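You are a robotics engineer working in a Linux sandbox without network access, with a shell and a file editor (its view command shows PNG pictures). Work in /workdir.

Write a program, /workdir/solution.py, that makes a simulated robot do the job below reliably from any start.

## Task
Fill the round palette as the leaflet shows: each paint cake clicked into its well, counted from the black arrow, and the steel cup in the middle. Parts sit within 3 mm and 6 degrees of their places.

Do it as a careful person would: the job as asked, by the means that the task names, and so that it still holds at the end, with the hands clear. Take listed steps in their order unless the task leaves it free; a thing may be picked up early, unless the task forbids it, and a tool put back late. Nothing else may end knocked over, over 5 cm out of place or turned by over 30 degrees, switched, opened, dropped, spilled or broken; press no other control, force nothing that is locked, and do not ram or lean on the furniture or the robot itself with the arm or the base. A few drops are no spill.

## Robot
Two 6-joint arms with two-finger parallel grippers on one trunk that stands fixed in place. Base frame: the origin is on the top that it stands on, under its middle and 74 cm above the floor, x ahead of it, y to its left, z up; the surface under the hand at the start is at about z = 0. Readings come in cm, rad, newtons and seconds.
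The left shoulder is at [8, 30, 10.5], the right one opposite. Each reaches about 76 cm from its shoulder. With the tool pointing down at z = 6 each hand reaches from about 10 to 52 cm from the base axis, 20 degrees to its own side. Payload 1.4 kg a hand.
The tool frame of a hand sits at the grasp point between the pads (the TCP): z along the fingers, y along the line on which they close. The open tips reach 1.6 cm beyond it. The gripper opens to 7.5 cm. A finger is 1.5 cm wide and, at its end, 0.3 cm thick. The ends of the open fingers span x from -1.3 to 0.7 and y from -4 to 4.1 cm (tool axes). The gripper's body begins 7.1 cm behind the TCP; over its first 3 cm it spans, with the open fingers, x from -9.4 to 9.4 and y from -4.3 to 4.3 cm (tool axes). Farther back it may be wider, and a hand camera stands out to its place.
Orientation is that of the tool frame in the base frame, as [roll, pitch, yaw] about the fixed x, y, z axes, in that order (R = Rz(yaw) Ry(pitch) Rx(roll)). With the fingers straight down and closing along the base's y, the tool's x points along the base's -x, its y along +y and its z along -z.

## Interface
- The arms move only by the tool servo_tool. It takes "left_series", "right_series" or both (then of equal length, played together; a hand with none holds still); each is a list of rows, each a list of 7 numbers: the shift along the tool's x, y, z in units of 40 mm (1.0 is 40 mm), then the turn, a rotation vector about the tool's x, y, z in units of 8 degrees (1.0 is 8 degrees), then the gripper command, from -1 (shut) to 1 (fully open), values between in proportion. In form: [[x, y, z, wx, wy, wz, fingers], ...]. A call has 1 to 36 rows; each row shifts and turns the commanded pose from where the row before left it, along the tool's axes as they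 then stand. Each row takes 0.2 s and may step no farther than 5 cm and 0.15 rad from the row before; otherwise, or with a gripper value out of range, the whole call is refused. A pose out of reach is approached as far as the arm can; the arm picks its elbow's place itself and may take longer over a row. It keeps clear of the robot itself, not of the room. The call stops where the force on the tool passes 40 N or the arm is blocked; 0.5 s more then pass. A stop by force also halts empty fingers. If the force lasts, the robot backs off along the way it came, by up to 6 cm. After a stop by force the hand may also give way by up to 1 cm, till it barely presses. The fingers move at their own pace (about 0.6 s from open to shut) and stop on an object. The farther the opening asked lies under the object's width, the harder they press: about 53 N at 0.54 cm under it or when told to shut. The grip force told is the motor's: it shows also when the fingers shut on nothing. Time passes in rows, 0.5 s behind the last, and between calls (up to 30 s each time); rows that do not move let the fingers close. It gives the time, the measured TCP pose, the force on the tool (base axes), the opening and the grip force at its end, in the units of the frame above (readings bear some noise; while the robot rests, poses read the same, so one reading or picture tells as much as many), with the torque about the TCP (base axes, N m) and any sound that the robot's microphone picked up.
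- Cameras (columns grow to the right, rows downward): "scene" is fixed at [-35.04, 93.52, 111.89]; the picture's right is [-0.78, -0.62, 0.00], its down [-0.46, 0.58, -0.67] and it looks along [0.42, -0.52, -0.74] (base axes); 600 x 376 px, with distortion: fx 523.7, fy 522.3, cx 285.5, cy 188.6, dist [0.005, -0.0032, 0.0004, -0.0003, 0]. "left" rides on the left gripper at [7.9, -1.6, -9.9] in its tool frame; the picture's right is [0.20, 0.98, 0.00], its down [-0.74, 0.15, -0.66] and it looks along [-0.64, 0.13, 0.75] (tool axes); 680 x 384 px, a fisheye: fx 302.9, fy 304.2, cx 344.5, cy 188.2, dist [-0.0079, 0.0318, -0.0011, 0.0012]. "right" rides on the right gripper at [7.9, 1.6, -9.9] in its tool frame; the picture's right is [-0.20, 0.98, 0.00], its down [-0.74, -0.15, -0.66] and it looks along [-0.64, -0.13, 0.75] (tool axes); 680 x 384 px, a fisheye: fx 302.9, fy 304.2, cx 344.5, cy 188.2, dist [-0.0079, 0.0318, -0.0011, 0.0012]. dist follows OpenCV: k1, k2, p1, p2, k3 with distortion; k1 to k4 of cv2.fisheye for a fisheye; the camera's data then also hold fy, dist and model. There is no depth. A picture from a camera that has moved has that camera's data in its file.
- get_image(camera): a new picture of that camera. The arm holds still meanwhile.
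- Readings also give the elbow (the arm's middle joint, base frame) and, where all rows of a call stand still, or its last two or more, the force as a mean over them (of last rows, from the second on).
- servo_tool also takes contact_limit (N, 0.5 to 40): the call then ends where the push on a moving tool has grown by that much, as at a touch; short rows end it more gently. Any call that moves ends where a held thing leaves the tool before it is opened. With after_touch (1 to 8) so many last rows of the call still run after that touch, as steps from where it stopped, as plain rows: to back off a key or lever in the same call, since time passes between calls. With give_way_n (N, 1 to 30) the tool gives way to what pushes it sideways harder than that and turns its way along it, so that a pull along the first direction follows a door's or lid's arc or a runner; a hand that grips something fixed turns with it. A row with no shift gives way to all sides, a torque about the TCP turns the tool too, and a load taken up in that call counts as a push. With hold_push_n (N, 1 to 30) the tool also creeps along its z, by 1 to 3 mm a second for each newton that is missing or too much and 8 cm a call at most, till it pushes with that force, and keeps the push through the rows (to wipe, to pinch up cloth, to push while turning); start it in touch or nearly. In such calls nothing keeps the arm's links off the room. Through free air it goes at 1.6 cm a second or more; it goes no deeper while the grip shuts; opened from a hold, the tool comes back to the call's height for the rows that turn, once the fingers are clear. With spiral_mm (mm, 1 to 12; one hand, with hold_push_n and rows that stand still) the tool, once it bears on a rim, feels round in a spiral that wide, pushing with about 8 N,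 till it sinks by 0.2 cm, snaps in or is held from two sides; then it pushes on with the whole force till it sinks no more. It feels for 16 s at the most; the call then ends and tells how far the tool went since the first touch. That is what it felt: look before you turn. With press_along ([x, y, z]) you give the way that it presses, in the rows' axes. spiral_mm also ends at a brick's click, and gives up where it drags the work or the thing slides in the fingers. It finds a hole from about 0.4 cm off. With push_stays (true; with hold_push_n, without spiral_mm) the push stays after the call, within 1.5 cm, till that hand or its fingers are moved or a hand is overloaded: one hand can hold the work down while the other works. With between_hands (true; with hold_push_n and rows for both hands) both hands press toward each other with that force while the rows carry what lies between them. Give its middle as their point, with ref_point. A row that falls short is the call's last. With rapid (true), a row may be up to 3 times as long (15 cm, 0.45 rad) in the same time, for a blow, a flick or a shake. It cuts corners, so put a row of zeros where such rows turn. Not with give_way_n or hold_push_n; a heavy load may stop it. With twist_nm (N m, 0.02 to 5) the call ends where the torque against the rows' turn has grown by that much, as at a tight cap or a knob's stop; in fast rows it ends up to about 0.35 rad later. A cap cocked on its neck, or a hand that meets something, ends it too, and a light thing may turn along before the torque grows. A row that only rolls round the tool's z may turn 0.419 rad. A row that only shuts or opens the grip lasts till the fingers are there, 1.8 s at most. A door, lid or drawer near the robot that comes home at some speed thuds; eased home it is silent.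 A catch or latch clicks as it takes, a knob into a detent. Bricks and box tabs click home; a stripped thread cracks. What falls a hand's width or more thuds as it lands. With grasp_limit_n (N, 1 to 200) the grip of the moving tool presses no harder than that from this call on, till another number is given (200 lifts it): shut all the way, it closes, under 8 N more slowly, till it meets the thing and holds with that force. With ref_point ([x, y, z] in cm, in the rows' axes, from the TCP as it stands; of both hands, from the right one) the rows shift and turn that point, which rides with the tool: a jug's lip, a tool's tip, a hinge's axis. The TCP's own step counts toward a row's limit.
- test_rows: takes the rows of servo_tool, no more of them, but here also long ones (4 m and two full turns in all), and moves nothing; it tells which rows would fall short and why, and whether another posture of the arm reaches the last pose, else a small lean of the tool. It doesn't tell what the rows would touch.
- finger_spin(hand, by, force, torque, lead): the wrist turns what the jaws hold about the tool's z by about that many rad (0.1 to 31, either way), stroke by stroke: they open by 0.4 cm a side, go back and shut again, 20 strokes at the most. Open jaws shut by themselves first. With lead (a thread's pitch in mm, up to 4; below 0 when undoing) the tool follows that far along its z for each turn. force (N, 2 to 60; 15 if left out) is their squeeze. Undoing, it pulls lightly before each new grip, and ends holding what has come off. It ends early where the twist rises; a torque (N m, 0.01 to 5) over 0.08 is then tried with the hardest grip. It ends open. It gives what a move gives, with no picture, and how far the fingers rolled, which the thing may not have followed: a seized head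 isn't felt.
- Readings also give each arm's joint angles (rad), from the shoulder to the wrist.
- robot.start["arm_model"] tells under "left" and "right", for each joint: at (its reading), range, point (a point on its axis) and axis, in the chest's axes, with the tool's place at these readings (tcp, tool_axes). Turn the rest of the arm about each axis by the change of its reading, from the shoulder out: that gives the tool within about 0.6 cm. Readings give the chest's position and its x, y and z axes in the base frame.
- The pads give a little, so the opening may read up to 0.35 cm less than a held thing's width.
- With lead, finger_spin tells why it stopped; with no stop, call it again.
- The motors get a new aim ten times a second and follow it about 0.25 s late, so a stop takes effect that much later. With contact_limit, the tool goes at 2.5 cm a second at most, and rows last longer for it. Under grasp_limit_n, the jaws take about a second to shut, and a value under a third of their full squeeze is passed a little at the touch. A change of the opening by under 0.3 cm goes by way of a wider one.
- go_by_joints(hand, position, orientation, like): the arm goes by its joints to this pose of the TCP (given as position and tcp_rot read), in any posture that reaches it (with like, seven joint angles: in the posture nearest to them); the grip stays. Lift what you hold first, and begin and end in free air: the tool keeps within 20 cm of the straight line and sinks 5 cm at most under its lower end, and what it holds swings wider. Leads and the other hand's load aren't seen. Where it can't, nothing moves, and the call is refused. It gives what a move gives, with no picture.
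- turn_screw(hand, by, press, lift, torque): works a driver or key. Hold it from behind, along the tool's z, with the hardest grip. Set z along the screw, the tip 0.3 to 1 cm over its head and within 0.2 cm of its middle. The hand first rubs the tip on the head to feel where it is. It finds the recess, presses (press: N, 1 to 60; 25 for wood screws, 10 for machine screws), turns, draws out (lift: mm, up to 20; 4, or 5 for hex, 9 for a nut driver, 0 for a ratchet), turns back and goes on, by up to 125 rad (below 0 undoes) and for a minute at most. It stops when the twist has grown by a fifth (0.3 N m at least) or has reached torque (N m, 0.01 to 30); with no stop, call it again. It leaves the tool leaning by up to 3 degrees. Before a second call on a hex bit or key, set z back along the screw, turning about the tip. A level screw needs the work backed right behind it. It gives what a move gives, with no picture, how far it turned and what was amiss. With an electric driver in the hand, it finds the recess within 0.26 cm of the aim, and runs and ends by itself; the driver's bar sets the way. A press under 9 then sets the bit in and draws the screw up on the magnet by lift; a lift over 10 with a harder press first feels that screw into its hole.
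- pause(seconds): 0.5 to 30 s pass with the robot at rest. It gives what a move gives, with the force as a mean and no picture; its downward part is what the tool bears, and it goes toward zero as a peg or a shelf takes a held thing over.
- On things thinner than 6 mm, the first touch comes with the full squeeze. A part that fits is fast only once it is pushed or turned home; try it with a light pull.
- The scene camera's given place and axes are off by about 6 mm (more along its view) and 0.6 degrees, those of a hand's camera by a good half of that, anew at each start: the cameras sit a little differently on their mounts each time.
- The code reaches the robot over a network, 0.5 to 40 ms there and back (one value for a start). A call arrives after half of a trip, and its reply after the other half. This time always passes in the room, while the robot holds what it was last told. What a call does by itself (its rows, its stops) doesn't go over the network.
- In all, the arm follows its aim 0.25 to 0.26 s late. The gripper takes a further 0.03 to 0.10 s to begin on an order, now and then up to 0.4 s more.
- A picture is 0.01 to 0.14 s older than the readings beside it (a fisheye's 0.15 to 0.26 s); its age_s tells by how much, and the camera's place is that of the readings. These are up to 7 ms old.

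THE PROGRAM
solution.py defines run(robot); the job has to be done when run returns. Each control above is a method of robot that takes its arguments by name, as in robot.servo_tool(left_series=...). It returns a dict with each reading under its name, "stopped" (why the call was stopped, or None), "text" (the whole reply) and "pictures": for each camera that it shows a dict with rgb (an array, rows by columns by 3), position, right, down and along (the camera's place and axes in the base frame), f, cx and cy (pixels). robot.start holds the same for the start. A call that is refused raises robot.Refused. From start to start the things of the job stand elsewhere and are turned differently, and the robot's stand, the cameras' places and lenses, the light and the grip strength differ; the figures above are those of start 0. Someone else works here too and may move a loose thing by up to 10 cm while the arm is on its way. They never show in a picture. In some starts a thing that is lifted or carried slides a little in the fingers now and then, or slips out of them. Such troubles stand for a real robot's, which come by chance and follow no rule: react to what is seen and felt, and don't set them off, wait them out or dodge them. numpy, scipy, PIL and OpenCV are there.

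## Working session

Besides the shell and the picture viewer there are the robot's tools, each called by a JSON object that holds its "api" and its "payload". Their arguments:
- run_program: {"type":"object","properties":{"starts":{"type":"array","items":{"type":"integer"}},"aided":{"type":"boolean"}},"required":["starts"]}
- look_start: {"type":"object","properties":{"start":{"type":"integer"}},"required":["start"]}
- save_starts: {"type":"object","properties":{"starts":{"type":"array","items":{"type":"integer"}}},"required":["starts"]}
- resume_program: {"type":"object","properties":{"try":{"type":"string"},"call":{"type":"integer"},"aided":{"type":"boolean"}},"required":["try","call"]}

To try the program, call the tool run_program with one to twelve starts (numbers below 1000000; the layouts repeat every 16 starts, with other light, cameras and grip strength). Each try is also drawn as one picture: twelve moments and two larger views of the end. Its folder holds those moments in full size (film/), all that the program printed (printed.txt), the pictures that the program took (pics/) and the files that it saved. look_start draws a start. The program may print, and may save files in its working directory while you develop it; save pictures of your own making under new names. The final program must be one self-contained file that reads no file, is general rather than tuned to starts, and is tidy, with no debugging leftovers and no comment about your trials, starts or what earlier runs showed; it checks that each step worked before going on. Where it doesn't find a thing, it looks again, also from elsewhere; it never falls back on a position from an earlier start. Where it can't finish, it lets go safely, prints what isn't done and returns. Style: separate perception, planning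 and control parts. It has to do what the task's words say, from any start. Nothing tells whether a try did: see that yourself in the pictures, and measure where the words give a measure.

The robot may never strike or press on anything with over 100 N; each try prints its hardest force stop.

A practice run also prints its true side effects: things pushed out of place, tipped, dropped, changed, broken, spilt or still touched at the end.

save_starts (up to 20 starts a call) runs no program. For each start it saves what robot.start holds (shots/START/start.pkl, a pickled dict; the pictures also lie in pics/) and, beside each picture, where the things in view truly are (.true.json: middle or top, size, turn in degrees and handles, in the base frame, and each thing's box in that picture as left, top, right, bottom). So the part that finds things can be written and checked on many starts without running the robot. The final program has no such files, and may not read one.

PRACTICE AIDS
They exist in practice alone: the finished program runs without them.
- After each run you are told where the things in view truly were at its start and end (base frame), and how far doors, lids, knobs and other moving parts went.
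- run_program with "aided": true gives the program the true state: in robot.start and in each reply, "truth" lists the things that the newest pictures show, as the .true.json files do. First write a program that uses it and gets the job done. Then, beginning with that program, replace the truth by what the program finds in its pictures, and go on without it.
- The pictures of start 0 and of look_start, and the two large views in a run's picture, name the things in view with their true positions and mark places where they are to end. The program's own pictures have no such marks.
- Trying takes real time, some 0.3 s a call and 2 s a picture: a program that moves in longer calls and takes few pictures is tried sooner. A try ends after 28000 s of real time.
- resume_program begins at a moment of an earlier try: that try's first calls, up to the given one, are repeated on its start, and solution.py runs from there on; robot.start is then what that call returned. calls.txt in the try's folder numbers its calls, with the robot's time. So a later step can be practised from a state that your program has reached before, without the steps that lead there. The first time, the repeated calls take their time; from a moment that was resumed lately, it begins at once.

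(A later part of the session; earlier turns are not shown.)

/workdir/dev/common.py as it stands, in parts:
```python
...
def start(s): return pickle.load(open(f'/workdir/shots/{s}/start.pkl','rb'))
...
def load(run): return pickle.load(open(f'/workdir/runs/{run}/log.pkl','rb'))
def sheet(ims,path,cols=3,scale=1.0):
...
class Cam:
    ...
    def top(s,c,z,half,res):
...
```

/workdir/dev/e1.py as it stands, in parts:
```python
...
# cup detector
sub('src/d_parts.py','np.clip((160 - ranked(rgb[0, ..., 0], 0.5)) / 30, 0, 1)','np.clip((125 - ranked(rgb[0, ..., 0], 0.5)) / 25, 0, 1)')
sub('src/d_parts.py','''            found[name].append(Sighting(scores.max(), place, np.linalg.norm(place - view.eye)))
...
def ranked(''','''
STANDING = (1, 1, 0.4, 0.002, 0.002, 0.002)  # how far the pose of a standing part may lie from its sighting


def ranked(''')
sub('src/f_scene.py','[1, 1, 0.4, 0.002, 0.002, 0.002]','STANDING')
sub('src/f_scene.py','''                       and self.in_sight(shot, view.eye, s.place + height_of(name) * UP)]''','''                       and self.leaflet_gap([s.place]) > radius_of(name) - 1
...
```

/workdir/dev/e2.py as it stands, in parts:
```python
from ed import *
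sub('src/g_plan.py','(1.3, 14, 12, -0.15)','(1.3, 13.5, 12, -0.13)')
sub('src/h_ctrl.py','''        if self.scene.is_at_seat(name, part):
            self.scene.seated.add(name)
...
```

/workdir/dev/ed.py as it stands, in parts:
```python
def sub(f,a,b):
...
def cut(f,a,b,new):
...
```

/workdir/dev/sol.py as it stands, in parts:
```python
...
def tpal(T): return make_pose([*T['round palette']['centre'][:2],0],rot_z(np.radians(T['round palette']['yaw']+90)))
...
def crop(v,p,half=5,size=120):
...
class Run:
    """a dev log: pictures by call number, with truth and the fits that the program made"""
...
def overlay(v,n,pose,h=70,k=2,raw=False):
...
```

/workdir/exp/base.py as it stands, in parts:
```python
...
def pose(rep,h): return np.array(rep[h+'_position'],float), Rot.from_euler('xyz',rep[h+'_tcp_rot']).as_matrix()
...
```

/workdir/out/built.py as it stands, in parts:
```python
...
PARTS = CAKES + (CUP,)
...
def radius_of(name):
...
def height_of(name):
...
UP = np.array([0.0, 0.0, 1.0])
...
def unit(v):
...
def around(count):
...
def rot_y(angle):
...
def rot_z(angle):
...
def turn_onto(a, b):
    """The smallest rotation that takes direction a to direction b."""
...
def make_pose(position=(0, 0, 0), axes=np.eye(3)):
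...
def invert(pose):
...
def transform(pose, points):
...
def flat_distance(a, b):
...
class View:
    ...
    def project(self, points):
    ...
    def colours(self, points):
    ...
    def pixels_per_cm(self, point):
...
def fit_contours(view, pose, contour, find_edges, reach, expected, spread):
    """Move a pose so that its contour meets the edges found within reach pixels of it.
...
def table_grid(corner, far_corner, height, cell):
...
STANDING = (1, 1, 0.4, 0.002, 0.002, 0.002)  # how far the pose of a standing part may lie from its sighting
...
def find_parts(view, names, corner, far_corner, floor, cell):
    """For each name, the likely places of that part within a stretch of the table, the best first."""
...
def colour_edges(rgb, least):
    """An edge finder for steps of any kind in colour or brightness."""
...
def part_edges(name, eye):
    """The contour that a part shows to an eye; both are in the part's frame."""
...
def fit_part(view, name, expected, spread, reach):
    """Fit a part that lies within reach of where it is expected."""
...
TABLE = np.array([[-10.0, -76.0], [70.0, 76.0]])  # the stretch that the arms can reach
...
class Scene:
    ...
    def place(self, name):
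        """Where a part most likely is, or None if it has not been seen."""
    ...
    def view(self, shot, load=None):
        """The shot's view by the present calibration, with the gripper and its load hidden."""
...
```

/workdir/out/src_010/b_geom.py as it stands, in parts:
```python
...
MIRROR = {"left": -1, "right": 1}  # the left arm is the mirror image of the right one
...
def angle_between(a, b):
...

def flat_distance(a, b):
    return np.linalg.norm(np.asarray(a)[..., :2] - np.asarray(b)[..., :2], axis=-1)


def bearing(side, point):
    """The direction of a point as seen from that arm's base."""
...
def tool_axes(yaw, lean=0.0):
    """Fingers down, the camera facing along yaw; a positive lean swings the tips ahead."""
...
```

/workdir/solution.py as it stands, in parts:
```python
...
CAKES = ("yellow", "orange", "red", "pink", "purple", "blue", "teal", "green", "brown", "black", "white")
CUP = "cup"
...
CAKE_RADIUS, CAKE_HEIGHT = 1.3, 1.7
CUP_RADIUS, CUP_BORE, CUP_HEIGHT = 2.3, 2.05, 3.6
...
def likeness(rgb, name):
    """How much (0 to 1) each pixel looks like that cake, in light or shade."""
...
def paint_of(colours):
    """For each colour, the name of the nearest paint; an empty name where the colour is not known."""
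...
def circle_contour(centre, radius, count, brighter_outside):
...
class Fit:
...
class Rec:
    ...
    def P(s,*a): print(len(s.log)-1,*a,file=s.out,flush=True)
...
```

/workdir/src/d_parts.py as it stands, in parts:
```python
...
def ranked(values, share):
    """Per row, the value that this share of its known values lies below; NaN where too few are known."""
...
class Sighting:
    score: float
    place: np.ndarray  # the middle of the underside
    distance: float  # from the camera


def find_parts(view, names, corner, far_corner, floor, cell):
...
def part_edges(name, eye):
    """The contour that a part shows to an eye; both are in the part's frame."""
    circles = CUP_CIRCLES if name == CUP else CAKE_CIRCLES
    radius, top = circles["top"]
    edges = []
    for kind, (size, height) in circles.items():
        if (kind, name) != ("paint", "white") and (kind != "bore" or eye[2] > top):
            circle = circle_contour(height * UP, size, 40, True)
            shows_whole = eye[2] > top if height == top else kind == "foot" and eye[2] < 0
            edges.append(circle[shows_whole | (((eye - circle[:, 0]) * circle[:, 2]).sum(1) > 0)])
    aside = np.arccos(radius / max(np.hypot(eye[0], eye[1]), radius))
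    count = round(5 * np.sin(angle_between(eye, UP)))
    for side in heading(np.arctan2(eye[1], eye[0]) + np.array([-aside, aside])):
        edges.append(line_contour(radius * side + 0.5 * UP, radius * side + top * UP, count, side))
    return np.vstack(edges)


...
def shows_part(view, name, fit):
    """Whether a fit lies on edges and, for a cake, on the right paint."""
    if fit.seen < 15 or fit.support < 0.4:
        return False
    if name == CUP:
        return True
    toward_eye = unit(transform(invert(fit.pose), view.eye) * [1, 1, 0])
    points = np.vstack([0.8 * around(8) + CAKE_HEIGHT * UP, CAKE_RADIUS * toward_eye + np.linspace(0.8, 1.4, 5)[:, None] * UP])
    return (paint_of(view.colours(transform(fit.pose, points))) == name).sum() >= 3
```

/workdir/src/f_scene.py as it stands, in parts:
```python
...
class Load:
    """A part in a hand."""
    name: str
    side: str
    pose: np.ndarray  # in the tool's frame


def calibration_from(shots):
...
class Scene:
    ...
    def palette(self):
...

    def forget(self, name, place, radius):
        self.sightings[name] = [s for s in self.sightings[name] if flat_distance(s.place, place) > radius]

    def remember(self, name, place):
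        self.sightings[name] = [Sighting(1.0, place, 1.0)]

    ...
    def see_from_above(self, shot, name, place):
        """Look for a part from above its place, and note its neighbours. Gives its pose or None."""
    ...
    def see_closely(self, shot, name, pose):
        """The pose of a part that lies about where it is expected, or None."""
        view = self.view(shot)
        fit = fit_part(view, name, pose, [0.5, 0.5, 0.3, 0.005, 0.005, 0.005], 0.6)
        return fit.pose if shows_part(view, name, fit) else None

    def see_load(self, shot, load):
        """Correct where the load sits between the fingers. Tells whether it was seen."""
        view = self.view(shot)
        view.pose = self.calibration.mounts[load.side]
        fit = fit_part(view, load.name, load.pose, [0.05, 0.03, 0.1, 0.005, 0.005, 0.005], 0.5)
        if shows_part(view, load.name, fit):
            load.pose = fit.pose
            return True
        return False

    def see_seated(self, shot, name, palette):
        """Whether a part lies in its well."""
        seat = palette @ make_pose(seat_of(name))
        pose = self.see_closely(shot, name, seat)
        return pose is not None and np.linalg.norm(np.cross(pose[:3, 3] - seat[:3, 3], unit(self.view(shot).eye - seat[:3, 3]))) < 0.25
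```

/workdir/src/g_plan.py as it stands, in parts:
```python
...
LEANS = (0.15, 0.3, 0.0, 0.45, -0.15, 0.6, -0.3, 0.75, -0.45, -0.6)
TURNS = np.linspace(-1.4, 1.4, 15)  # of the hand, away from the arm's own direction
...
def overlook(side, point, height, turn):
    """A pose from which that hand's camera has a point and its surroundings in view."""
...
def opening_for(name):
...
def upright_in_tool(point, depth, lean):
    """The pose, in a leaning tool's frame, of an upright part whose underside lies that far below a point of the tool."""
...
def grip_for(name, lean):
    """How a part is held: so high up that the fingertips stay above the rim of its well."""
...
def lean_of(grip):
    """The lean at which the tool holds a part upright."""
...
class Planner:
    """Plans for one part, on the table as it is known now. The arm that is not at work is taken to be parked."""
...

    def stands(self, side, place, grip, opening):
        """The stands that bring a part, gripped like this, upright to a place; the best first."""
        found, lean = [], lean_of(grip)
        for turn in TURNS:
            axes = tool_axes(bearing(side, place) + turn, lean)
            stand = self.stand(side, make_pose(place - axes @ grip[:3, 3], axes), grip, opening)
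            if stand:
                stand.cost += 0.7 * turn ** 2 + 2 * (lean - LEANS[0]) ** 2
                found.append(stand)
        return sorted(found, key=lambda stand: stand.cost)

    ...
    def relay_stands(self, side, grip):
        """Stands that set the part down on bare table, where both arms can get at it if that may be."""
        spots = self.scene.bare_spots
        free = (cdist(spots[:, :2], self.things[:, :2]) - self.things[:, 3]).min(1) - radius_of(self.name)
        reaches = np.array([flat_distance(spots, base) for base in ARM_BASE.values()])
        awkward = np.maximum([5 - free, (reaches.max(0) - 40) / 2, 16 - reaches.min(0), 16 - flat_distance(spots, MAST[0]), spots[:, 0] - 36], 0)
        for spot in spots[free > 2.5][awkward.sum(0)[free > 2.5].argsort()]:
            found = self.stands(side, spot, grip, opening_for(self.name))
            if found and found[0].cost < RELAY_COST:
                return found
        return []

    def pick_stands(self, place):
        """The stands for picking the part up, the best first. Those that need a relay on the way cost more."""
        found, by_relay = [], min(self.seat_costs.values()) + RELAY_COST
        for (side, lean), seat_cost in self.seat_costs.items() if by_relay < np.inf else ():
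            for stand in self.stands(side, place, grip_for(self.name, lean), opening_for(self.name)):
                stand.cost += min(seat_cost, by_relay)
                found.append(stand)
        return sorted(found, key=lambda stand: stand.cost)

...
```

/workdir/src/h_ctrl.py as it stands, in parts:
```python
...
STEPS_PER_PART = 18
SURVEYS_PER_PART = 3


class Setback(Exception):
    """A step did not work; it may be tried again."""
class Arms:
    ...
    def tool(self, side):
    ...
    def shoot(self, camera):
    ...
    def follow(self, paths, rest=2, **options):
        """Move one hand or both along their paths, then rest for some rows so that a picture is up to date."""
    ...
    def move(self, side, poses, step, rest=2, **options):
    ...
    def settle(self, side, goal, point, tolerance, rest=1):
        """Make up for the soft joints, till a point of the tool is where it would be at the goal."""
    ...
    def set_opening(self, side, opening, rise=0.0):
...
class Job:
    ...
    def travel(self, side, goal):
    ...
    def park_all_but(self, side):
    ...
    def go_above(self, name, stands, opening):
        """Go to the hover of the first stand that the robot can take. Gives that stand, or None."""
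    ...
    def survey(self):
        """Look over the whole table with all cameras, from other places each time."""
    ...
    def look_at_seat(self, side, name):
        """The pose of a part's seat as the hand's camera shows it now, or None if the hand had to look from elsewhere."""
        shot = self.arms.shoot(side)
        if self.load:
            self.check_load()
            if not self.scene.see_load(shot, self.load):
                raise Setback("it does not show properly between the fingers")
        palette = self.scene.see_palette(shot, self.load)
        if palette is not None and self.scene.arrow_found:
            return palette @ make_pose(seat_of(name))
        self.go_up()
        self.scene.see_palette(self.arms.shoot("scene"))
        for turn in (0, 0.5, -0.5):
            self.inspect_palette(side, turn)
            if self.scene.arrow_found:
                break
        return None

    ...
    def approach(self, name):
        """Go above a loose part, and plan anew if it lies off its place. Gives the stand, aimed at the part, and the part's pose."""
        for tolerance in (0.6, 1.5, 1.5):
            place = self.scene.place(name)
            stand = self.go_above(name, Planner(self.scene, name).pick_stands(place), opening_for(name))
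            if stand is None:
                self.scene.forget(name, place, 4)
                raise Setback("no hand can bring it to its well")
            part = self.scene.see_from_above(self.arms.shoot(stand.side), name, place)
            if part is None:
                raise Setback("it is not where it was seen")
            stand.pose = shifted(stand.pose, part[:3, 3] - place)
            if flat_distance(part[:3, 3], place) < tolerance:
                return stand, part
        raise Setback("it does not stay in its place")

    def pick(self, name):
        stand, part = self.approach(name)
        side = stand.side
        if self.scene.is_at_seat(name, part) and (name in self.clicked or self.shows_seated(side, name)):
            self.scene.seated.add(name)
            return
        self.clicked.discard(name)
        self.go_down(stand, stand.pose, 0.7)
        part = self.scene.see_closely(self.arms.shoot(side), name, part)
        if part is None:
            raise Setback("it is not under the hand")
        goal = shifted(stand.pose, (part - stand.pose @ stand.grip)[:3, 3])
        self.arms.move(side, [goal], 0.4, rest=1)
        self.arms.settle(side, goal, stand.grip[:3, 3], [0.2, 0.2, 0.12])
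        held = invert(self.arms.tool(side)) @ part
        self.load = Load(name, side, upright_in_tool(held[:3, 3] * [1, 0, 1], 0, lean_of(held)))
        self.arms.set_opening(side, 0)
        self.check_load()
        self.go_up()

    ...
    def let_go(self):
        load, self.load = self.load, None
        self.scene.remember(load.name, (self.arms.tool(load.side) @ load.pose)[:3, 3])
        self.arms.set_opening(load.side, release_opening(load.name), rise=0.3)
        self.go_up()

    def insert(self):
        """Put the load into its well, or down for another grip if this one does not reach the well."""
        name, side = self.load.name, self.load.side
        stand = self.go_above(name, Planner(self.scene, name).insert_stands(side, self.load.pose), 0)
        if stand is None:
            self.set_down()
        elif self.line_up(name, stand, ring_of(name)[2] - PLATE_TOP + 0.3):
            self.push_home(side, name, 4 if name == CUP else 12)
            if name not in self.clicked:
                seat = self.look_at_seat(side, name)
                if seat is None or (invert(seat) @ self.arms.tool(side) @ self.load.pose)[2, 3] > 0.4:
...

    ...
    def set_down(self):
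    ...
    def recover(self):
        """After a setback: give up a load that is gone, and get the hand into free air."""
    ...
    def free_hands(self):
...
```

View /workdir/out/a.png

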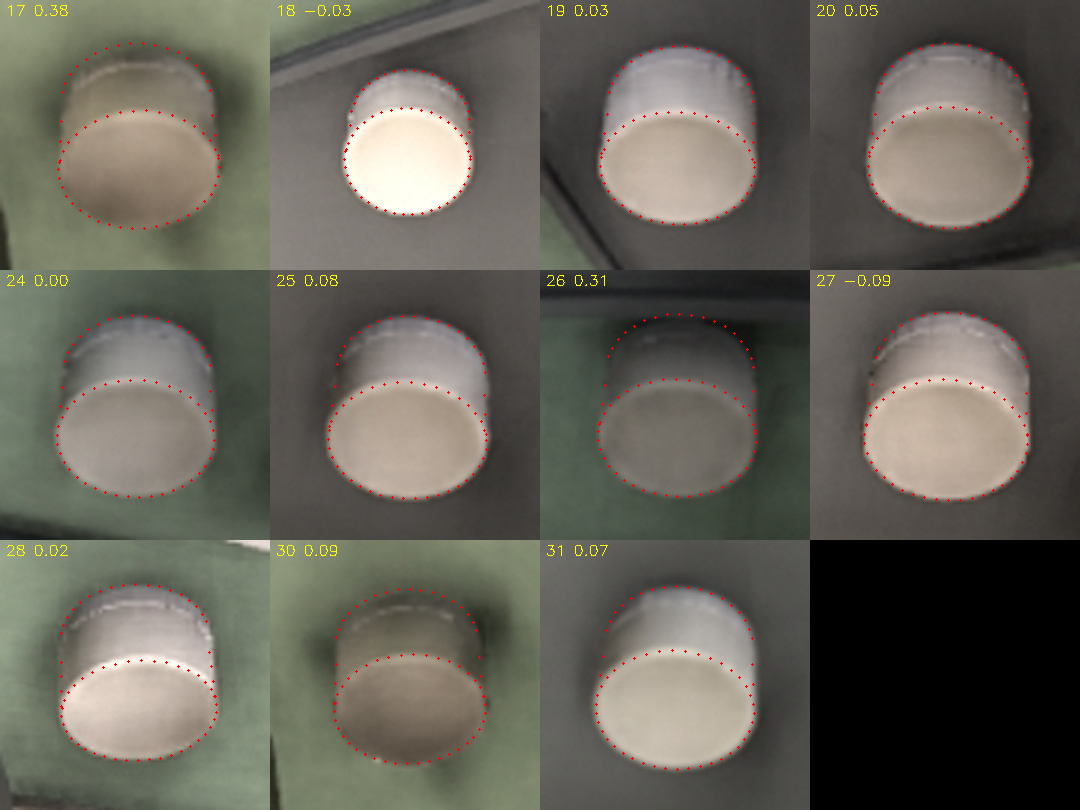

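```bash
cd /workdir && cat > dev/t_a.py <<'E'
from sol import *
import built
o=built.part_edges
def nofoot(name,eye):
    c=o(name,eye); return c[c[:,0,2]>.3]
def toponly(name,eye):
    c=o(name,eye); return c[c[:,0,2]>1.2]
for d in sorted(glob.glob('runs/01[01]_*')):
    R=Run(d[5:]); E=[e for e in R.ev if e[0]=='fit' and e[2]=='white' and e[6]]
    k,i,n,vp,fp,sup,ok=E[1]; v=R.view(i,vp); v0=R.view(E[0][1],E[0][3])
    l=[l for l in open(d+'/out.txt') if ' rel ' in l and int(l.split()[0])>i][0]; m=re.search(r'rel \[(.*?)\] true \[(.*?)\]',l)
    e=float(m[1].split()[2])-float(m[2].split()[2]); r=[]
    for f in (o,nofoot,toponly):
        built.part_edges=f; p=fit_part(v0,n,make_pose([*E[0][4][:2,3],.3]),STANDING,.6).pose
        ft=fit_part(v,n,p,[.5,.5,.3,.005,.005,.005],.6); r+=[e+ft.pose[2,3]-fp[2,3]]
    print(d,'%.2f'%e,np.array(r),np.nanmedian(v.colours(transform(fp,.8*around(8)+1.7*UP)),0))
E
python dev/t_a.py
```

```text
runs/010_start1 0.34 [0.34 0.42 0.45] [138.77 130.05 119.88]
runs/010_start15 0.17 [0.14 0.35 0.34] [193.96 185.79 177.45]
runs/010_start2 -0.03 [-0.06  0.17  0.16] [168.35 161.3  153.73]
runs/010_start3 0.05 [0.03 0.26 0.27] [168.29 160.25 151.35]
runs/010_start4 0.05 [0.03 0.26 0.26] [162.33 154.13 147.46]
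runs/010_start5 0.01 [-0.02  0.04  0.07] [133.49 126.04 118.13]
runs/010_start7 -0.07 [-0.08  0.16  0.06] [123.47 114.78 106.15]
runs/010_start9 0.11 [0.08 0.34 0.32] [182.95 176.42 167.26]
runs/011_start17 0.42 [0.42 0.45 0.44] [138.58 132.31 120.71]
runs/011_start18 0.06 [0.1  0.24 0.23] [233.44 233.03 223.77]
runs/011_start19 0.05 [0.05 0.3  0.3 ] [184.85 176.12 164.7 ]
runs/011_start20 0.09 [0.09 0.35 0.35] [171.21 163.11 156.5 ]
runs/011_start24 0.06 [0.05 0.27 0.25] [147.85 142.42 132.75]
runs/011_start25 0.16 [0.16 0.36 0.37] [179.34 171.28 163.16]
runs/011_start26 0.39 [0.4  0.46 0.45] [124.45 117.22 109.03]
runs/011_start27 -0.04 [-0.04  0.17  0.16] [174.12 167.88 162.43]
runs/011_start28 0.04 [0.03 0.22 0.2 ] [159.26 153.54 144.1 ]
runs/011_start30 0.20 [0.21 0.26 0.27] [113.05 107.44  98.84]
runs/011_start31 0.21 [0.21 0.46 0.46] [191.01 184.15 174.23]
```

```bash
cd /workdir && cat > dev/t_a.py <<'E'
from sol import *
D={}
for d in sorted(glob.glob('runs/01[01]_*')):
    R=Run(d[5:])
    for n in PARTS:
        E=[e for e in R.ev if e[0]=='fit' and e[2]==n and e[6]]
        if not E: continue
        k,i,n,vp,fp,sup,ok=E[0]; v=R.view(i,vp)
        s=find_parts(v,[n],fp[:2,3]-3,fp[:2,3]+3,.3,.25)[n]
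        D.setdefault(n,[]).append((s[0].score if s else 0,sup,E[1][5]))
for n,v in D.items(): print(f'{n:7}',*np.sort(np.array(v),0)[:4].T)
E
python dev/t_a.py
```

```text
yellow  [0.46 0.63 0.71 0.74] [0.64 0.67 0.7  0.71] [0.64 0.64 0.65 0.65]
orange  [0.78 0.86 0.9  0.95] [0.67 0.7  0.75 0.75] [0.67 0.68 0.69 0.69]
red     [0.94 0.97 0.97 0.98] [0.72 0.72 0.74 0.74] [0.63 0.63 0.66 0.67]
pink    [0.5  0.86 0.89 0.92] [0.68 0.73 0.76 0.76] [0.6  0.63 0.63 0.65]
purple  [0.95 0.97 0.97 0.97] [0.67 0.68 0.75 0.78] [0.62 0.63 0.65 0.68]
blue    [0.96 0.97 0.97 0.97] [0.65 0.74 0.74 0.75] [0.62 0.66 0.66 0.67]
teal    [0.9  0.91 0.92 0.92] [0.7  0.72 0.81 0.81] [0.65 0.69 0.71 0.71]
green   [0.82 0.82 0.83 0.83] [0.69 0.78 0.79 0.79] [0.67 0.68 0.68 0.68]
brown   [0.96 0.96 0.96 0.97] [0.69 0.73 0.73 0.77] [0.66 0.68 0.7  0.71]
black   [0.43 0.48 0.51 0.55] [0.64 0.68 0.69 0.7 ] [0.65 0.65 0.66 0.67]
white   [0.54 0.64 0.65 0.67] [0.78 0.8  0.81 0.82] [0.6  0.61 0.64 0.65]
cup     [0.   0.4  0.77 0.88] [0.54 0.68 0.69 0.71] [0.51 0.55 0.58 0.6 ]
```

```bash
cd /workdir && cat > dev/t_a.py <<'E'
from sol import *
R=Run('011_start18'); print(R.T[300]['cup'])
ims=[]
for k,i,n,vp,fp,sup,ok in R.ev:
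    if k=='pal' and 300<i<365 and R.log[i][2].get('pictures'): pass
for i in range(300,360):
    if R.log[i][2].get('pictures'):
        v=R.view(i); c=v.project(np.array(R.T[300]['cup']['centre']))
        if 20<c[0]<660 and 10<c[1]<370: ims.append(crop(v,R.T[300]['cup']['centre'],6,170))
sheet(ims[:28],'out/a.png',7)
E
python dev/t_a.py
```

```text
{'name': 'steel water cup', 'centre': [36.2, -17.8, 2.6], 'size': [4.6, 4.6, 3.6], 'yaw': -97.0, 'tilt': 156, 'foot_top_z': [-0.2, 5.3]}
```

View /workdir/out/a.png

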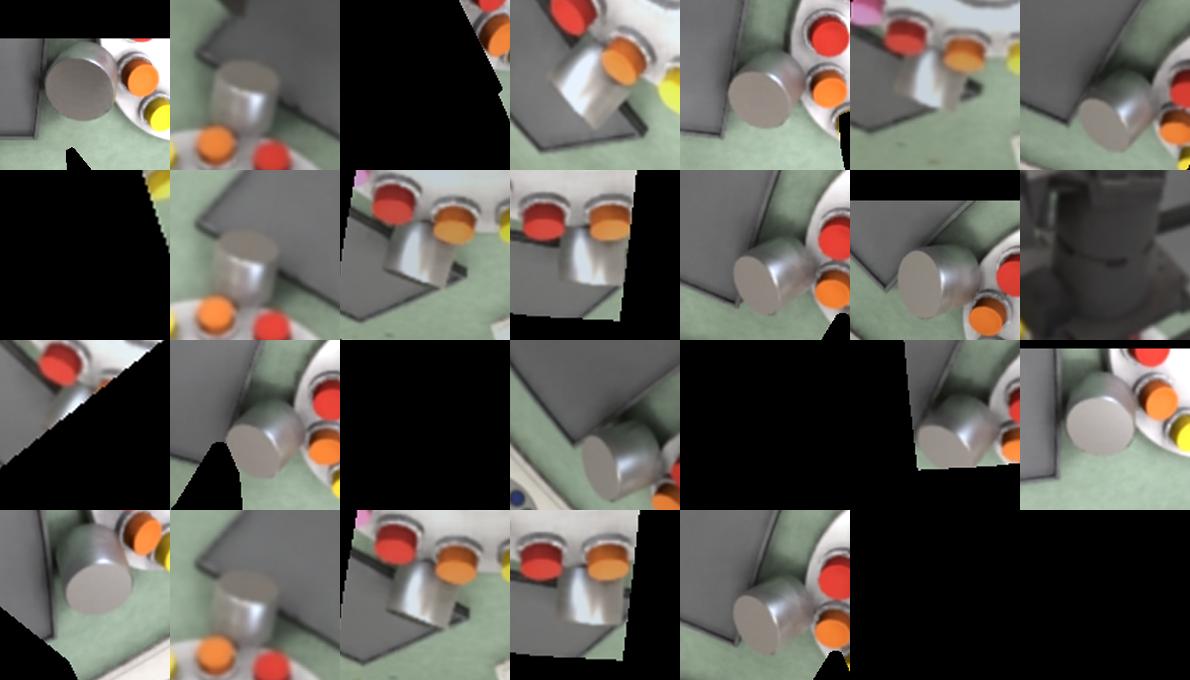

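```bash
cd /workdir && cat > src/d_partt.py <<'E'
# ======================================================================
# Perception: a part that has fallen and may lie any way up
# ======================================================================

TUMBLED = (1, 1, 0.6, 0.2, 0.2, 0.2)
MASK_REACH, MASK_SHIFT = 15, 8  # in tenths of the part's radius


def pose_at(name, place, axis):
    """The pose of a part that is turned about its middle from standing at a place."""
    return make_pose(place + height_of(name) / 2 * (UP - axis), turn_onto(UP, axis))


def place_of(name, pose):
    return pose[:3, 3] + height_of(name) / 2 * (pose[:3, 2] - UP)


@functools.lru_cache
def outline_masks(name):
    """Directions of a part's axis all over a half sphere, and for each a map of the edges that show from above."""
    axes = [rot_z(turn) @ rot_y(tilt) @ UP for tilt in np.linspace(0, np.pi / 2, 8)
            for turn in np.linspace(0, 2 * np.pi, 1 + round(27 * np.sin(tilt)), endpoint=False)]
    masks, eye = np.zeros((len(axes), 2 * MASK_REACH + 1, 2 * MASK_REACH + 1), np.complex64), 22 * UP
    for mask, axis in zip(masks, axes):
        pose = pose_at(name, -height_of(name) / 2 * UP, -axis)
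        contour = part_edges(name, transform(invert(pose), eye))
        points, along = transform(pose, contour[:, 0]), contour[:, 1] @ pose[:2, :3].T @ [1, 1j]
        cells = np.round(points[:, :2] / (1 - points[:, 2:] / eye[2]) * 10 / radius_of(name)).astype(int) + MASK_REACH
        np.add.at(mask, tuple(cells.T), np.abs(along) * np.exp(-2j * np.angle(1j * along)) / np.abs(along).sum())
    return np.array(axes), masks.reshape(len(axes), -1)


def match_outline(view, name, place):
    """The best match of a part's outline near a place: its score, place and axis, whichever end may be the top."""
    middle, step, size = place + height_of(name) / 2 * UP, radius_of(name) / 10, MASK_REACH + MASK_SHIFT
    facing = make_pose(middle, turn_onto(UP, view.eye - middle))
    plane = transform(facing, step * table_grid((-size, -size), (size + 1, size + 1), 0, 1.0))
    down, across = np.gradient(np.log(view.colours(plane) + 30), axis=(0, 1))
    edges = np.nan_to_num(((down + 1j * across) ** 2).sum(2))
    windows = np.lib.stride_tricks.sliding_window_view(np.complex64(edges / (np.abs(edges) + 0.05 ** 2)), (2 * MASK_REACH + 1,) * 2)
    axes, masks = outline_masks(name)
    scores = (windows.reshape(-1, masks.shape[1]) @ masks.T).real
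    row, column, best = np.unravel_index(scores.argmax(), (*windows.shape[:2], len(axes)))
    found = plane[row + MASK_REACH, column + MASK_REACH]
    found = view.eye + (found - view.eye) * (middle - view.eye)[2] / (found - view.eye)[2]
    return scores.max(), place + found - middle, facing[:3, :3] @ axes[best]


E
cat > dev/t_tum.py <<'E'
from sol import *
import time
R=Run('011_start18'); ims=[]; T=np.array(R.T[300]['cup']['centre']); pal=tpal(R.T[300])
for i in list(range(300,360)):
    if not R.log[i][2].get('pictures'): continue
    v=R.view(i); t=time.time()
    if not v.fisheye: continue
    g=table_grid(*TABLE,.6,3.).reshape(-1,3); g=g[(unit(v.eye-g)[:,2]>.5)&np.isfinite(v.colours(g+1.8*UP)[:,0])]
    M=sorted((match_outline(v,'cup',p) for p in g),key=lambda m:-m[0]); K=[]
    for m in M:
        if all(flat_distance(m[1],k[1])>3 for k in K): K.append(m)
    out=[]
    for s,p,a in K[:2]:
        pose=e=pose_at('cup',p,-a); ppc=v.pixels_per_cm(p)
        for px in (.35*ppc,.25*ppc,2.5,2,1.5):
            f=fit_contours(v,pose,part_edges('cup',transform(invert(pose),v.eye)),colour_edges(v.rgb,6),max(px,1.5),e,TUMBLED); pose=f.pose
        out.append((bool(flat_distance(p,T)<2.5),round(float(s),2),round(f.support,2),pose[:3,2]))
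        ims.append(cv2.putText(cv2.resize(overlay(v,'cup',pose,int(4.5*ppc),2),(150,150)),f'{s:.2f} {f.support:.2f}',(2,12),0,.4,(255,255,0)))
    print(i,len(g),'%.1fs'%(time.time()-t),*out)
sheet(ims[:54],'out/a.png',9)
E
python dev/t_tum.py
```

```text
300 122 0.3s (True, 0.66, 0.69, array([-0.09,  0.42, -0.9 ])) (False, 0.59, 0.56, array([ 0.04, -0.51, -0.86]))
304 158 0.4s (False, 0.51, 0.8, array([ 0.97,  0.  , -0.23])) (False, 0.48, 0.62, array([-1.  ,  0.01,  0.08]))
305 152 0.3s (False, 0.61, 0.75, array([-0.79, -0.03,  0.61])) (False, 0.61, 0.52, array([ 0.12,  0.53, -0.84]))
307 213 0.5s (False, 0.6, 0.58, array([0.01, 0.88, 0.48])) (False, 0.52, 0.58, array([-0.95, -0.  , -0.33]))
308 201 0.4s (False, 0.63, 0.5, array([ 0.06, -0.66,  0.75])) (False, 0.56, 0.63, array([-0.98,  0.09, -0.17]))
310 157 0.3s (False, 0.58, 0.75, array([ 0.88, -0.47, -0.01])) (False, 0.55, 0.55, array([-0.07,  0.69, -0.72]))
311 152 0.3s (False, 0.62, 0.39, array([0.62, 0.38, 0.69])) (False, 0.57, 0.49, array([0.54, 0.55, 0.64]))
313 222 0.5s (False, 0.63, 0.48, array([ 0.96, -0.2 ,  0.21])) (False, 0.62, 0.66, array([-0.01,  0.47, -0.88]))
314 214 0.4s (False, 0.79, 0.44, array([ 0.33,  0.49, -0.81])) (False, 0.63, 0.65, array([-0.04,  0.64,  0.77]))
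316 221 0.5s (False, 0.63, 0.8, array([-0.55, -0.01, -0.83])) (False, 0.6, 0.4, array([ 0.06, -0.71,  0.7 ]))
317 221 0.4s (False, 0.67, 0.46, array([-0.11,  0.98,  0.15])) (False, 0.66, 0.5, array([ 0.87, -0.16,  0.47]))
319 119 0.2s (False, 0.63, 0.58, array([ 0.19,  0.59, -0.78])) (False, 0.57, 0.4, array([ 0.74, -0.19, -0.65]))
320 112 0.2s (False, 0.67, 0.58, array([ 0.04, -0.45, -0.89])) (False, 0.61, 0.54, array([0.48, 0.3 , 0.82]))
324 179 0.3s (False, 0.65, 0.55, array([ 0.63, -0.75, -0.21])) (False, 0.65, 0.48, array([-0.57, -0.03, -0.82]))
326 132 0.3s (False, 0.65, 0.52, array([-0.63, -0.02, -0.78])) (False, 0.63, 0.62, array([-0.02,  0.5 , -0.87]))
329 181 0.3s (False, 0.81, 0.53, array([ 0.52,  0.26, -0.81])) (False, 0.64, 0.69, array([-0.65, -0.04, -0.76]))
331 131 0.3s (False, 0.75, 0.43, array([ 0.2 ,  0.26, -0.94])) (False, 0.66, 0.65, array([ 0.05, -0.54, -0.84]))
335 265 0.5s (False, 0.63, 0.57, array([ 0.77, -0.25,  0.58])) (False, 0.6, 0.51, array([ 0.05,  0.53, -0.85]))
336 259 0.5s (False, 0.65, 0.51, array([-0.4 ,  0.92, -0.01])) (False, 0.65, 0.61, array([ 0.37, -0.92, -0.12]))
338 168 0.3s (False, 0.56, 0.79, array([0.5 , 0.01, 0.87])) (False, 0.55, 0.56, array([ 0.47, -0.01,  0.88]))
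339 159 0.3s (False, 0.65, 0.58, array([ 0.35, -0.93,  0.06])) (False, 0.62, 0.42, array([0.06, 0.98, 0.18]))
341 193 0.4s (False, 0.62, 0.41, array([ 0.45,  0.3 , -0.84])) (False, 0.44, 0.98, array([ 0.6 , -0.02,  0.8 ]))
342 178 0.4s (False, 0.63, 0.42, array([ 0.06, -0.93, -0.36])) (False, 0.61, 0.42, array([-0.43,  0.57,  0.7 ]))
344 282 0.6s (False, 0.63, 0.81, array([ 0.9 , -0.43, -0.01])) (False, 0.62, 0.78, array([-0.93,  0.37,  0.06]))
345 264 0.6s (False, 0.61, 0.7, array([ 0.6 , -0.78, -0.18])) (False, 0.59, 0.6, array([-0.01, -0.67, -0.74]))
347 194 0.4s (False, 0.65, 0.73, array([0.59, 0.01, 0.81])) (False, 0.62, 0.38, array([-0.64, -0.11, -0.76]))
348 183 0.4s (False, 0.7, 0.62, array([-0.12, -0.44,  0.89])) (False, 0.61, 0.72, array([-0.6 , -0.11, -0.79]))
350 162 0.3s (False, 0.5, 0.67, array([-0.61,  0.01,  0.79])) (False, 0.48, 0.67, array([-0.68, -0.07,  0.73]))
351 157 0.3s (False, 0.54, 0.48, array([-0.52, -0.7 , -0.48])) (False, 0.53, 0.62, array([-0.75, -0.03,  0.66]))
354 186 0.4s (False, 0.71, 0.44, array([ 0.61, -0.74, -0.3 ])) (False, 0.67, 0.37, array([-0.12, -0.92,  0.38]))
356 133 0.3s (False, 0.68, 0.61, array([-0.58, -0.03, -0.81])) (False, 0.63, 0.58, array([-0.02,  0.51, -0.86]))
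359 179 0.4s (False, 0.78, 0.48, array([ 0.34,  0.34, -0.87])) (False, 0.62, 0.26, array([0.74, 0.18, 0.65]))
```

View /workdir/out/a.png

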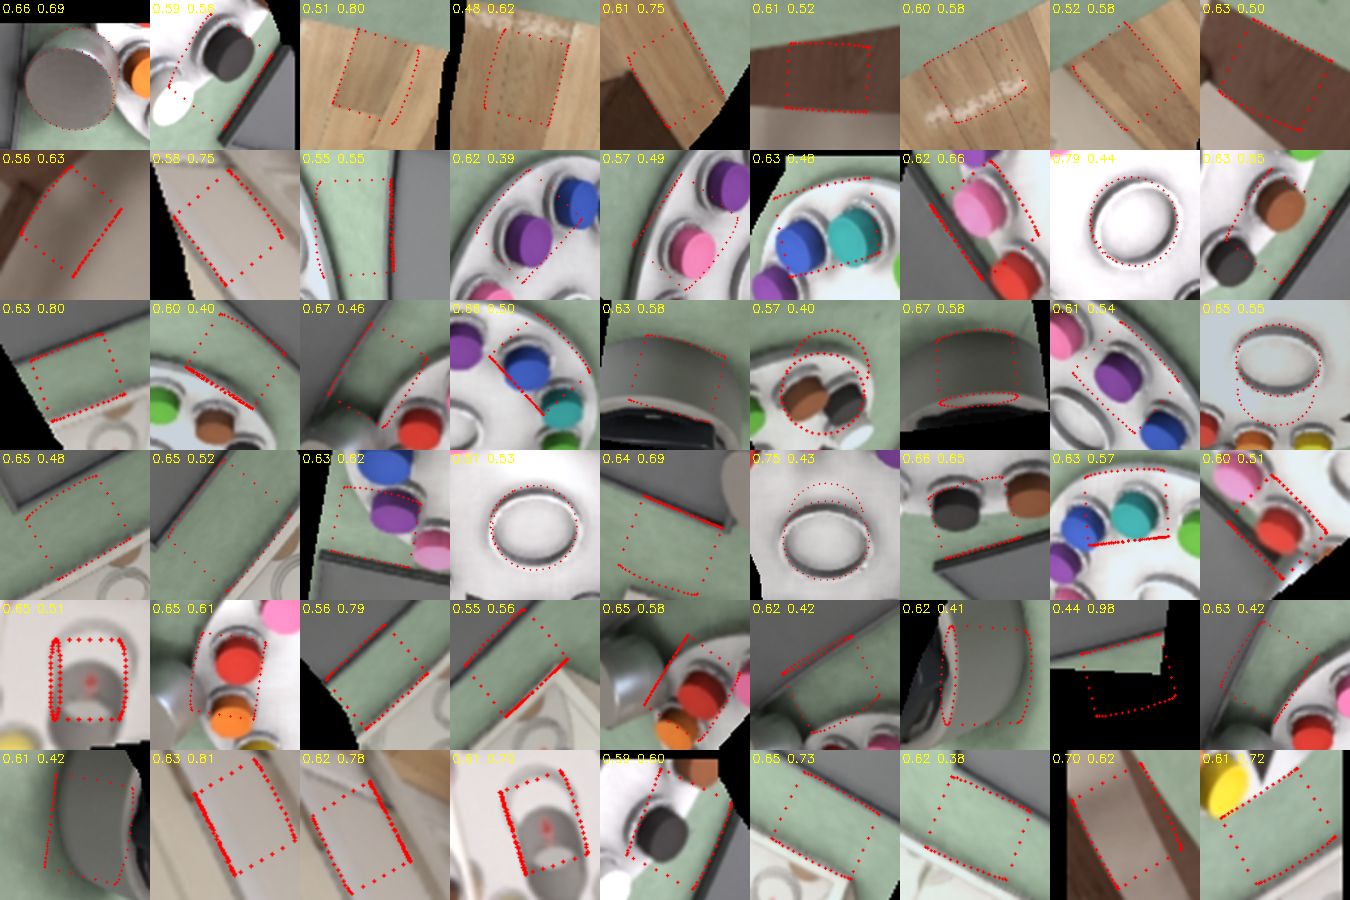

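```bash
cd /workdir && cat > dev/e3.py <<'E'
from ed import *
# --- perception
sub('src/d_parts.py','circle = circle_contour(height * UP, size, 40, True)','circle = circle_contour(height * UP, size + WHITE_GLOW * (name == "white"), 40, True)')
sub('src/d_parts.py','''0.14)}
''','''0.14)}
WHITE_GLOW = 0.015
''')
sub('src/d_parts.py','''    return (paint_of(view.colours(transform(fit.pose, points))) == name).sum() >= 3''','''    shade = 0.7 if name == "white" else 1
    return (paint_of(view.colours(transform(fit.pose, points)) / shade) == name).sum() >= 3''')
s=open('/workdir/src/d_partt.py').read()
s+='''def upness(view, name, pose):
    """How much a part's top and underside look as they should, if it lay that way round."""
    eye, ring = transform(invert(pose), view.eye), around(16)
    if name == CUP:
        end = CUP_HEIGHT * (eye[2] > CUP_HEIGHT / 2)
        radii = np.array([1.7, 2.05, 2.15, 2.25])[:, None, None]
        shine = np.log(view.colours(transform(pose, radii * ring + end * UP))[..., 0] + 30)
        rim = np.nan_to_num(ranked((shine[1:].max(0) - shine[0])[None], 0.3)[0]) - 0.1
        return rim if end else -rim
    wall = CAKE_RADIUS * ring[ring @ eye > CAKE_RADIUS]
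    upper, lower = (np.nan_to_num(likeness(view.colours(transform(pose, points)), name)).mean() for points in
                    (np.vstack([wall + 1.4 * UP] + [0.8 * ring + CAKE_HEIGHT * UP] * int(eye[2] > 0)),
                     np.vstack([wall + 0.3 * UP] + [0.8 * ring] * int(eye[2] <= 0))))
    return upper - lower


def fit_tumbled(view, name, place, axis):
    """Fit a part from a rough place and axis, and settle which way round it lies."""
    fits = []
    for sign in (1, -1):
        expected = pose_at(name, place, sign * axis)
        fit = Fit(expected)
        for pixels in np.geomspace(max(0.15 * radius_of(name) * view.pixels_per_cm(place), 2), 1.5, 5):
            contour = part_edges(name, transform(invert(fit.pose), view.eye))
            fit = fit_contours(view, fit.pose, contour, colour_edges(view.rgb, 6), pixels, expected, TUMBLED)
        fits.append(fit)
    return max(fits, key=lambda fit: upness(view, name, fit.pose))


def find_tumbled(view, name, corner, far_corner):
    grid = table_grid(corner, far_corner, 0.6, 1.3 * radius_of(name)).reshape(-1, 3)
    grid = grid[(unit(view.eye - grid)[:, 2] > 0.5) & np.isfinite(view.colours(grid + height_of(name) / 2 * UP)[:, 0])]
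    matches = sorted((match_outline(view, name, place) for place in grid), key=lambda match: -match[0])
    return [fit_tumbled(view, name, place, axis) for score, place, axis in matches[:1]]


'''
s=s.replace('np.linspace(0, np.pi / 2, 8)','np.linspace(0, 1.4, 7)')
open('/workdir/src/d_partt.py','w').write(s)
sub('src/d_parts.py','''    distance: float  # from the camera
''','''    distance: float  # from the camera
    axis: tuple = (0.0, 0.0, 1.0)
''')
sub('src/f_scene.py','''    def forget(self''','''    def pose(self, name):
        place = self.place(name)
        best = max(self.sightings[name], key=lambda sighting: sighting.score * (flat_distance(sighting.place, place) < 4))
        return pose_at(name, place, np.array(best.axis))

    def forget(self''')
sub('src/f_scene.py','''    def remember(self, name, place):
        self.sightings[name] = [Sighting(1.0, place, 1.0)]''','''    def remember(self, name, place, axis=UP):
        self.sightings[name] = [Sighting(1.0, place, 1.0, tuple(axis))]''')
sub('src/f_scene.py','''    pose: np.ndarray  # in the tool's frame
''','''    pose: np.ndarray  # in the tool's frame
    tries_left: int  # to put it into its well, before it has to be set down for a new grip
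''')
cut('src/f_scene.py','        fit = fit_part(view, load.name','    def see_seated','''        for slide in np.arange(0, 0.55 * height_of(load.name), 0.6):
            fit = fit_part(view, load.name, load.pose @ make_pose(-slide * UP), [0.05, 0.03, 0.1 + slide, 0.005, 0.005, 0.005], 0.5)
            if shows_part(view, load.name, fit):
                load.pose = fit.pose
                return True
        return False

''')
sub('src/f_scene.py','''        fit = fit_part(view, name, pose, [0.5, 0.5, 0.3, 0.005, 0.005, 0.005], 0.6)''','''        fit = fit_part(view, name, pose, [0.5, 0.5, 0.3] + [0.005 if is_upright(pose) else 0.1] * 3, 0.6)''')
sub('src/b_geom.py','''def flat_distance(''','''def is_upright(pose):
    return angle_between(pose[:3, 2], UP) < 0.15


def carried_along(pose, before, after):
    """A pose after it has moved together with a round part."""
    turn = turn_onto(before[:3, 2], after[:3, 2])
    return make_pose(after[:3, 3] + turn @ (pose - before)[:3, 3], turn @ pose[:3, :3])


def flat_distance(''')
# --- planning
cut('src/g_plan.py','    def stands(self','            if stand:','''    def stands(self, side, place, grip, opening, most_lean=np.pi):
        """The stands that bring a part, gripped like this, to a place, as upright as the lean allows; the best first."""
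        found, lean = [], np.clip(lean_of(grip), -most_lean, most_lean)
        tilt, half = lean_of(grip) - lean, height_of(self.name) / 2
        middle = place + (radius_of(self.name) * abs(np.sin(tilt)) + half * abs(np.cos(tilt))) * UP
        for turn in TURNS:
            axes = tool_axes(bearing(side, place) + turn, lean)
            stand = self.stand(side, make_pose(middle - axes @ transform(grip, half * UP), axes), grip, opening)
''')
cut('src/g_plan.py','        for spot in spots[free','    def pick_stands','''        spots = spots[free > 2.5][awkward.sum(0)[free > 2.5].argsort()]
        for most_lean, spot in itertools.product((0.85, 0.7, 0.55), spots[:150:5]):
            found = self.stands(side, spot, grip, opening_for(self.name), most_lean)
            if found and found[0].cost < 2 + 3 * min(abs(lean_of(grip)), most_lean):
                return found
        return []

    def righting_stands(self, part):
        """The stands for picking up a part that has tumbled; best those from which it can be turned farthest toward upright."""
        found, axis, middle = [], part[:3, 2], transform(part, height_of(self.name) / 2 * UP)
        pinch = np.array([0, 0, 1.6 - 0.35 * radius_of(self.name)])
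        for side, lean, turn in itertools.product(MIRROR, LEANS, TURNS):
            axes = tool_axes(bearing(side, middle) + turn, lean)
            askew = axes[:, 1] @ axis
            axes = turn_onto(axes[:, 1], axes[:, 1] - askew * axis) @ axes
            pose = make_pose(middle - axes @ pinch, axes)
            stand = abs(askew) < 0.3 and self.stand(side, pose, invert(pose) @ part, opening_for(self.name))
            if stand:
                stand.cost += 0.3 * turn ** 2 + 3 * askew ** 2 + lean ** 2 + 4 * max(abs(lean_of(stand.grip) - 0.1) - 0.7, 0)
                found.append(stand)
        return sorted(found, key=lambda stand: stand.cost)

''')
sub('src/g_plan.py','''    def pick_stands(self, place):''','''    def pick_stands(self, part):''')
sub('src/g_plan.py','''        found, by_relay = ''','''        if not is_upright(part):
            return self.righting_stands(part)
        found, by_relay = ''')
sub('src/g_plan.py','self.stands(side, place, grip_for(','self.stands(side, part[:3, 3], grip_for(')
# --- control
cut('src/h_ctrl.py','        for tolerance in','        raise Setback("it does not stay','''        for tolerance in (0.6, 1.5, 1.5):
            expected = self.scene.pose(name)
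            stand = self.go_above(name, Planner(self.scene, name).pick_stands(expected), opening_for(name))
            if stand is None:
                self.scene.forget(name, expected[:3, 3], 4)
                raise Setback("no hand can bring it to its well")
            part = self.scene.see_from_above(self.arms.shoot(stand.side), name, place_of(name, expected))
            if part is None:
                raise Setback("it is not where it was seen")
            stand.pose = carried_along(stand.pose, expected, part)
            if flat_distance(part[:3, 3], expected[:3, 3]) < tolerance and angle_between(part[:3, 2], expected[:3, 2]) < 0.25:
                return stand, part
''')
cut('src/h_ctrl.py','        part = self.scene.see_closely','        self.arms.set_opening(side, 0)','''        closer = self.scene.see_closely(self.arms.shoot(side), name, part)
        if closer is None:
            raise Setback("it is not under the hand")
        goal = carried_along(stand.pose, part, closer)
        self.arms.move(side, [goal], 0.4, rest=1)
        self.arms.settle(side, goal, stand.grip[:3, 3], [0.2, 0.2, 0.12])
        held = invert(self.arms.tool(side)) @ closer
        self.load = Load(name, side, upright_in_tool(held[:3, 3] * [1, 0, 1], 0, lean_of(held)), TRIES_PER_GRIP * is_upright(part))
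''')
sub('src/h_ctrl.py','SURVEYS_PER_PART = 3\n','SURVEYS_PER_PART = 3\nTRIES_PER_GRIP = 3\n')
sub('src/h_ctrl.py','''        stand = self.go_above(name, Planner(self.scene, name).insert_stands''','''        self.load.tries_left -= 1
        stand = self.go_above(name, Planner(self.scene, name).insert_stands''')
sub('src/h_ctrl.py','''                if self.load:
                    self.insert()
''','''                if self.load and self.load.tries_left > 0:
                    self.insert()
                elif self.load:
                    self.set_down()
''')
sub('src/h_ctrl.py','''        self.scene.remember(load.name, (self.arms.tool(load.side) @ load.pose)[:3, 3])
''','''        self.scene.remember(load.name, place_of(load.name, self.arms.tool(load.side) @ load.pose))
''')
E
python dev/e3.py && cat > exp/drop.py <<'E'


# ---- practice harness: drop parts on purpose, then recover them with the help of the truth
def drop_run(self):
    r=self.arms.robot; P=r.P; A=self.arms; sc=self.scene
    self.survey(); rng=np.random.default_rng(int(abs(r.T['cup']['centre'][0])*100+r.start['left_position'][0]*100))
    def off(): return np.r_[sc.palette[:2,3]-r.T['round palette']['centre'][:2],0]
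    def tplace(n): return np.array(r.T[n]['centre'])+off()-height_of(n)/2*UP
    orig=Scene.see_from_above
    def sfa(s,shot,name,place):
        p=tplace(name)
        if r.T[name]['tilt']<8:
            o=orig(s,shot,name,p)
            if o is None: s.remember(name,p)
            return o
        v=s.view(shot); sco,q,a=match_outline(v,name,p); f=fit_tumbled(v,name,q,a); P('  tumbled %.2f'%sco,'upness %.2f'%upness(v,name,f.pose)); shows_part(v,name,f)
        if f.seen<25 or sco<.2: s.remember(name,p); return None
        s.remember(name,place_of(name,f.pose),f.pose[:3,2]); return f.pose
    Scene.see_from_above=sfa
    for name in ['cup','cup',str(rng.choice(CAKES[:9])),'cup',str(rng.choice(CAKES[9:])),'cup']:
        dropped=False
        for _ in range(12):
            try:
                self.recover()
                if not self.load:
                    if sc.place(name) is None: sc.remember(name,tplace(name))
                    if dropped and r.T[name]['tilt']<8: break
                    self.pick(name)
                elif self.load.tries_left<=0 or dropped: self.set_down()
                else:
                    side=self.load.side; t=A.tool(side); share=rng.choice([0,0,.3,.6,1])
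                    p=t[:3,3]*(1-share)+share*sc.palette[:3,3]; p[2]=rng.uniform(9.5,11.5)
                    self.travel(side,make_pose(p,tool_axes(bearing(side,p)+rng.uniform(-1,1),rng.uniform(.55,1.0))))
                    A.set_opening(side,7.5); self.load=None; dropped=True; sc.remember(name,p*[1,1,0])
                    A.follow({side:[]},rest=8); P('DROPPED',name,p,r.T[name])
                    for turn in (0,.7,-.7):
                        self.travel(side,overlook(side,p,12,turn)); A.shoot(side)
                    A.shoot('scene'); P('LIES',name,r.T[name])
            except Setback as e: pass
        self.free_hands(); P('RESULT',name,r.T[name])
    self.park_all_but(None)
Job.run=drop_run
E
./build.sh && cat exp/drop.py >> solution.py
```

```text
1815 solution.py
```

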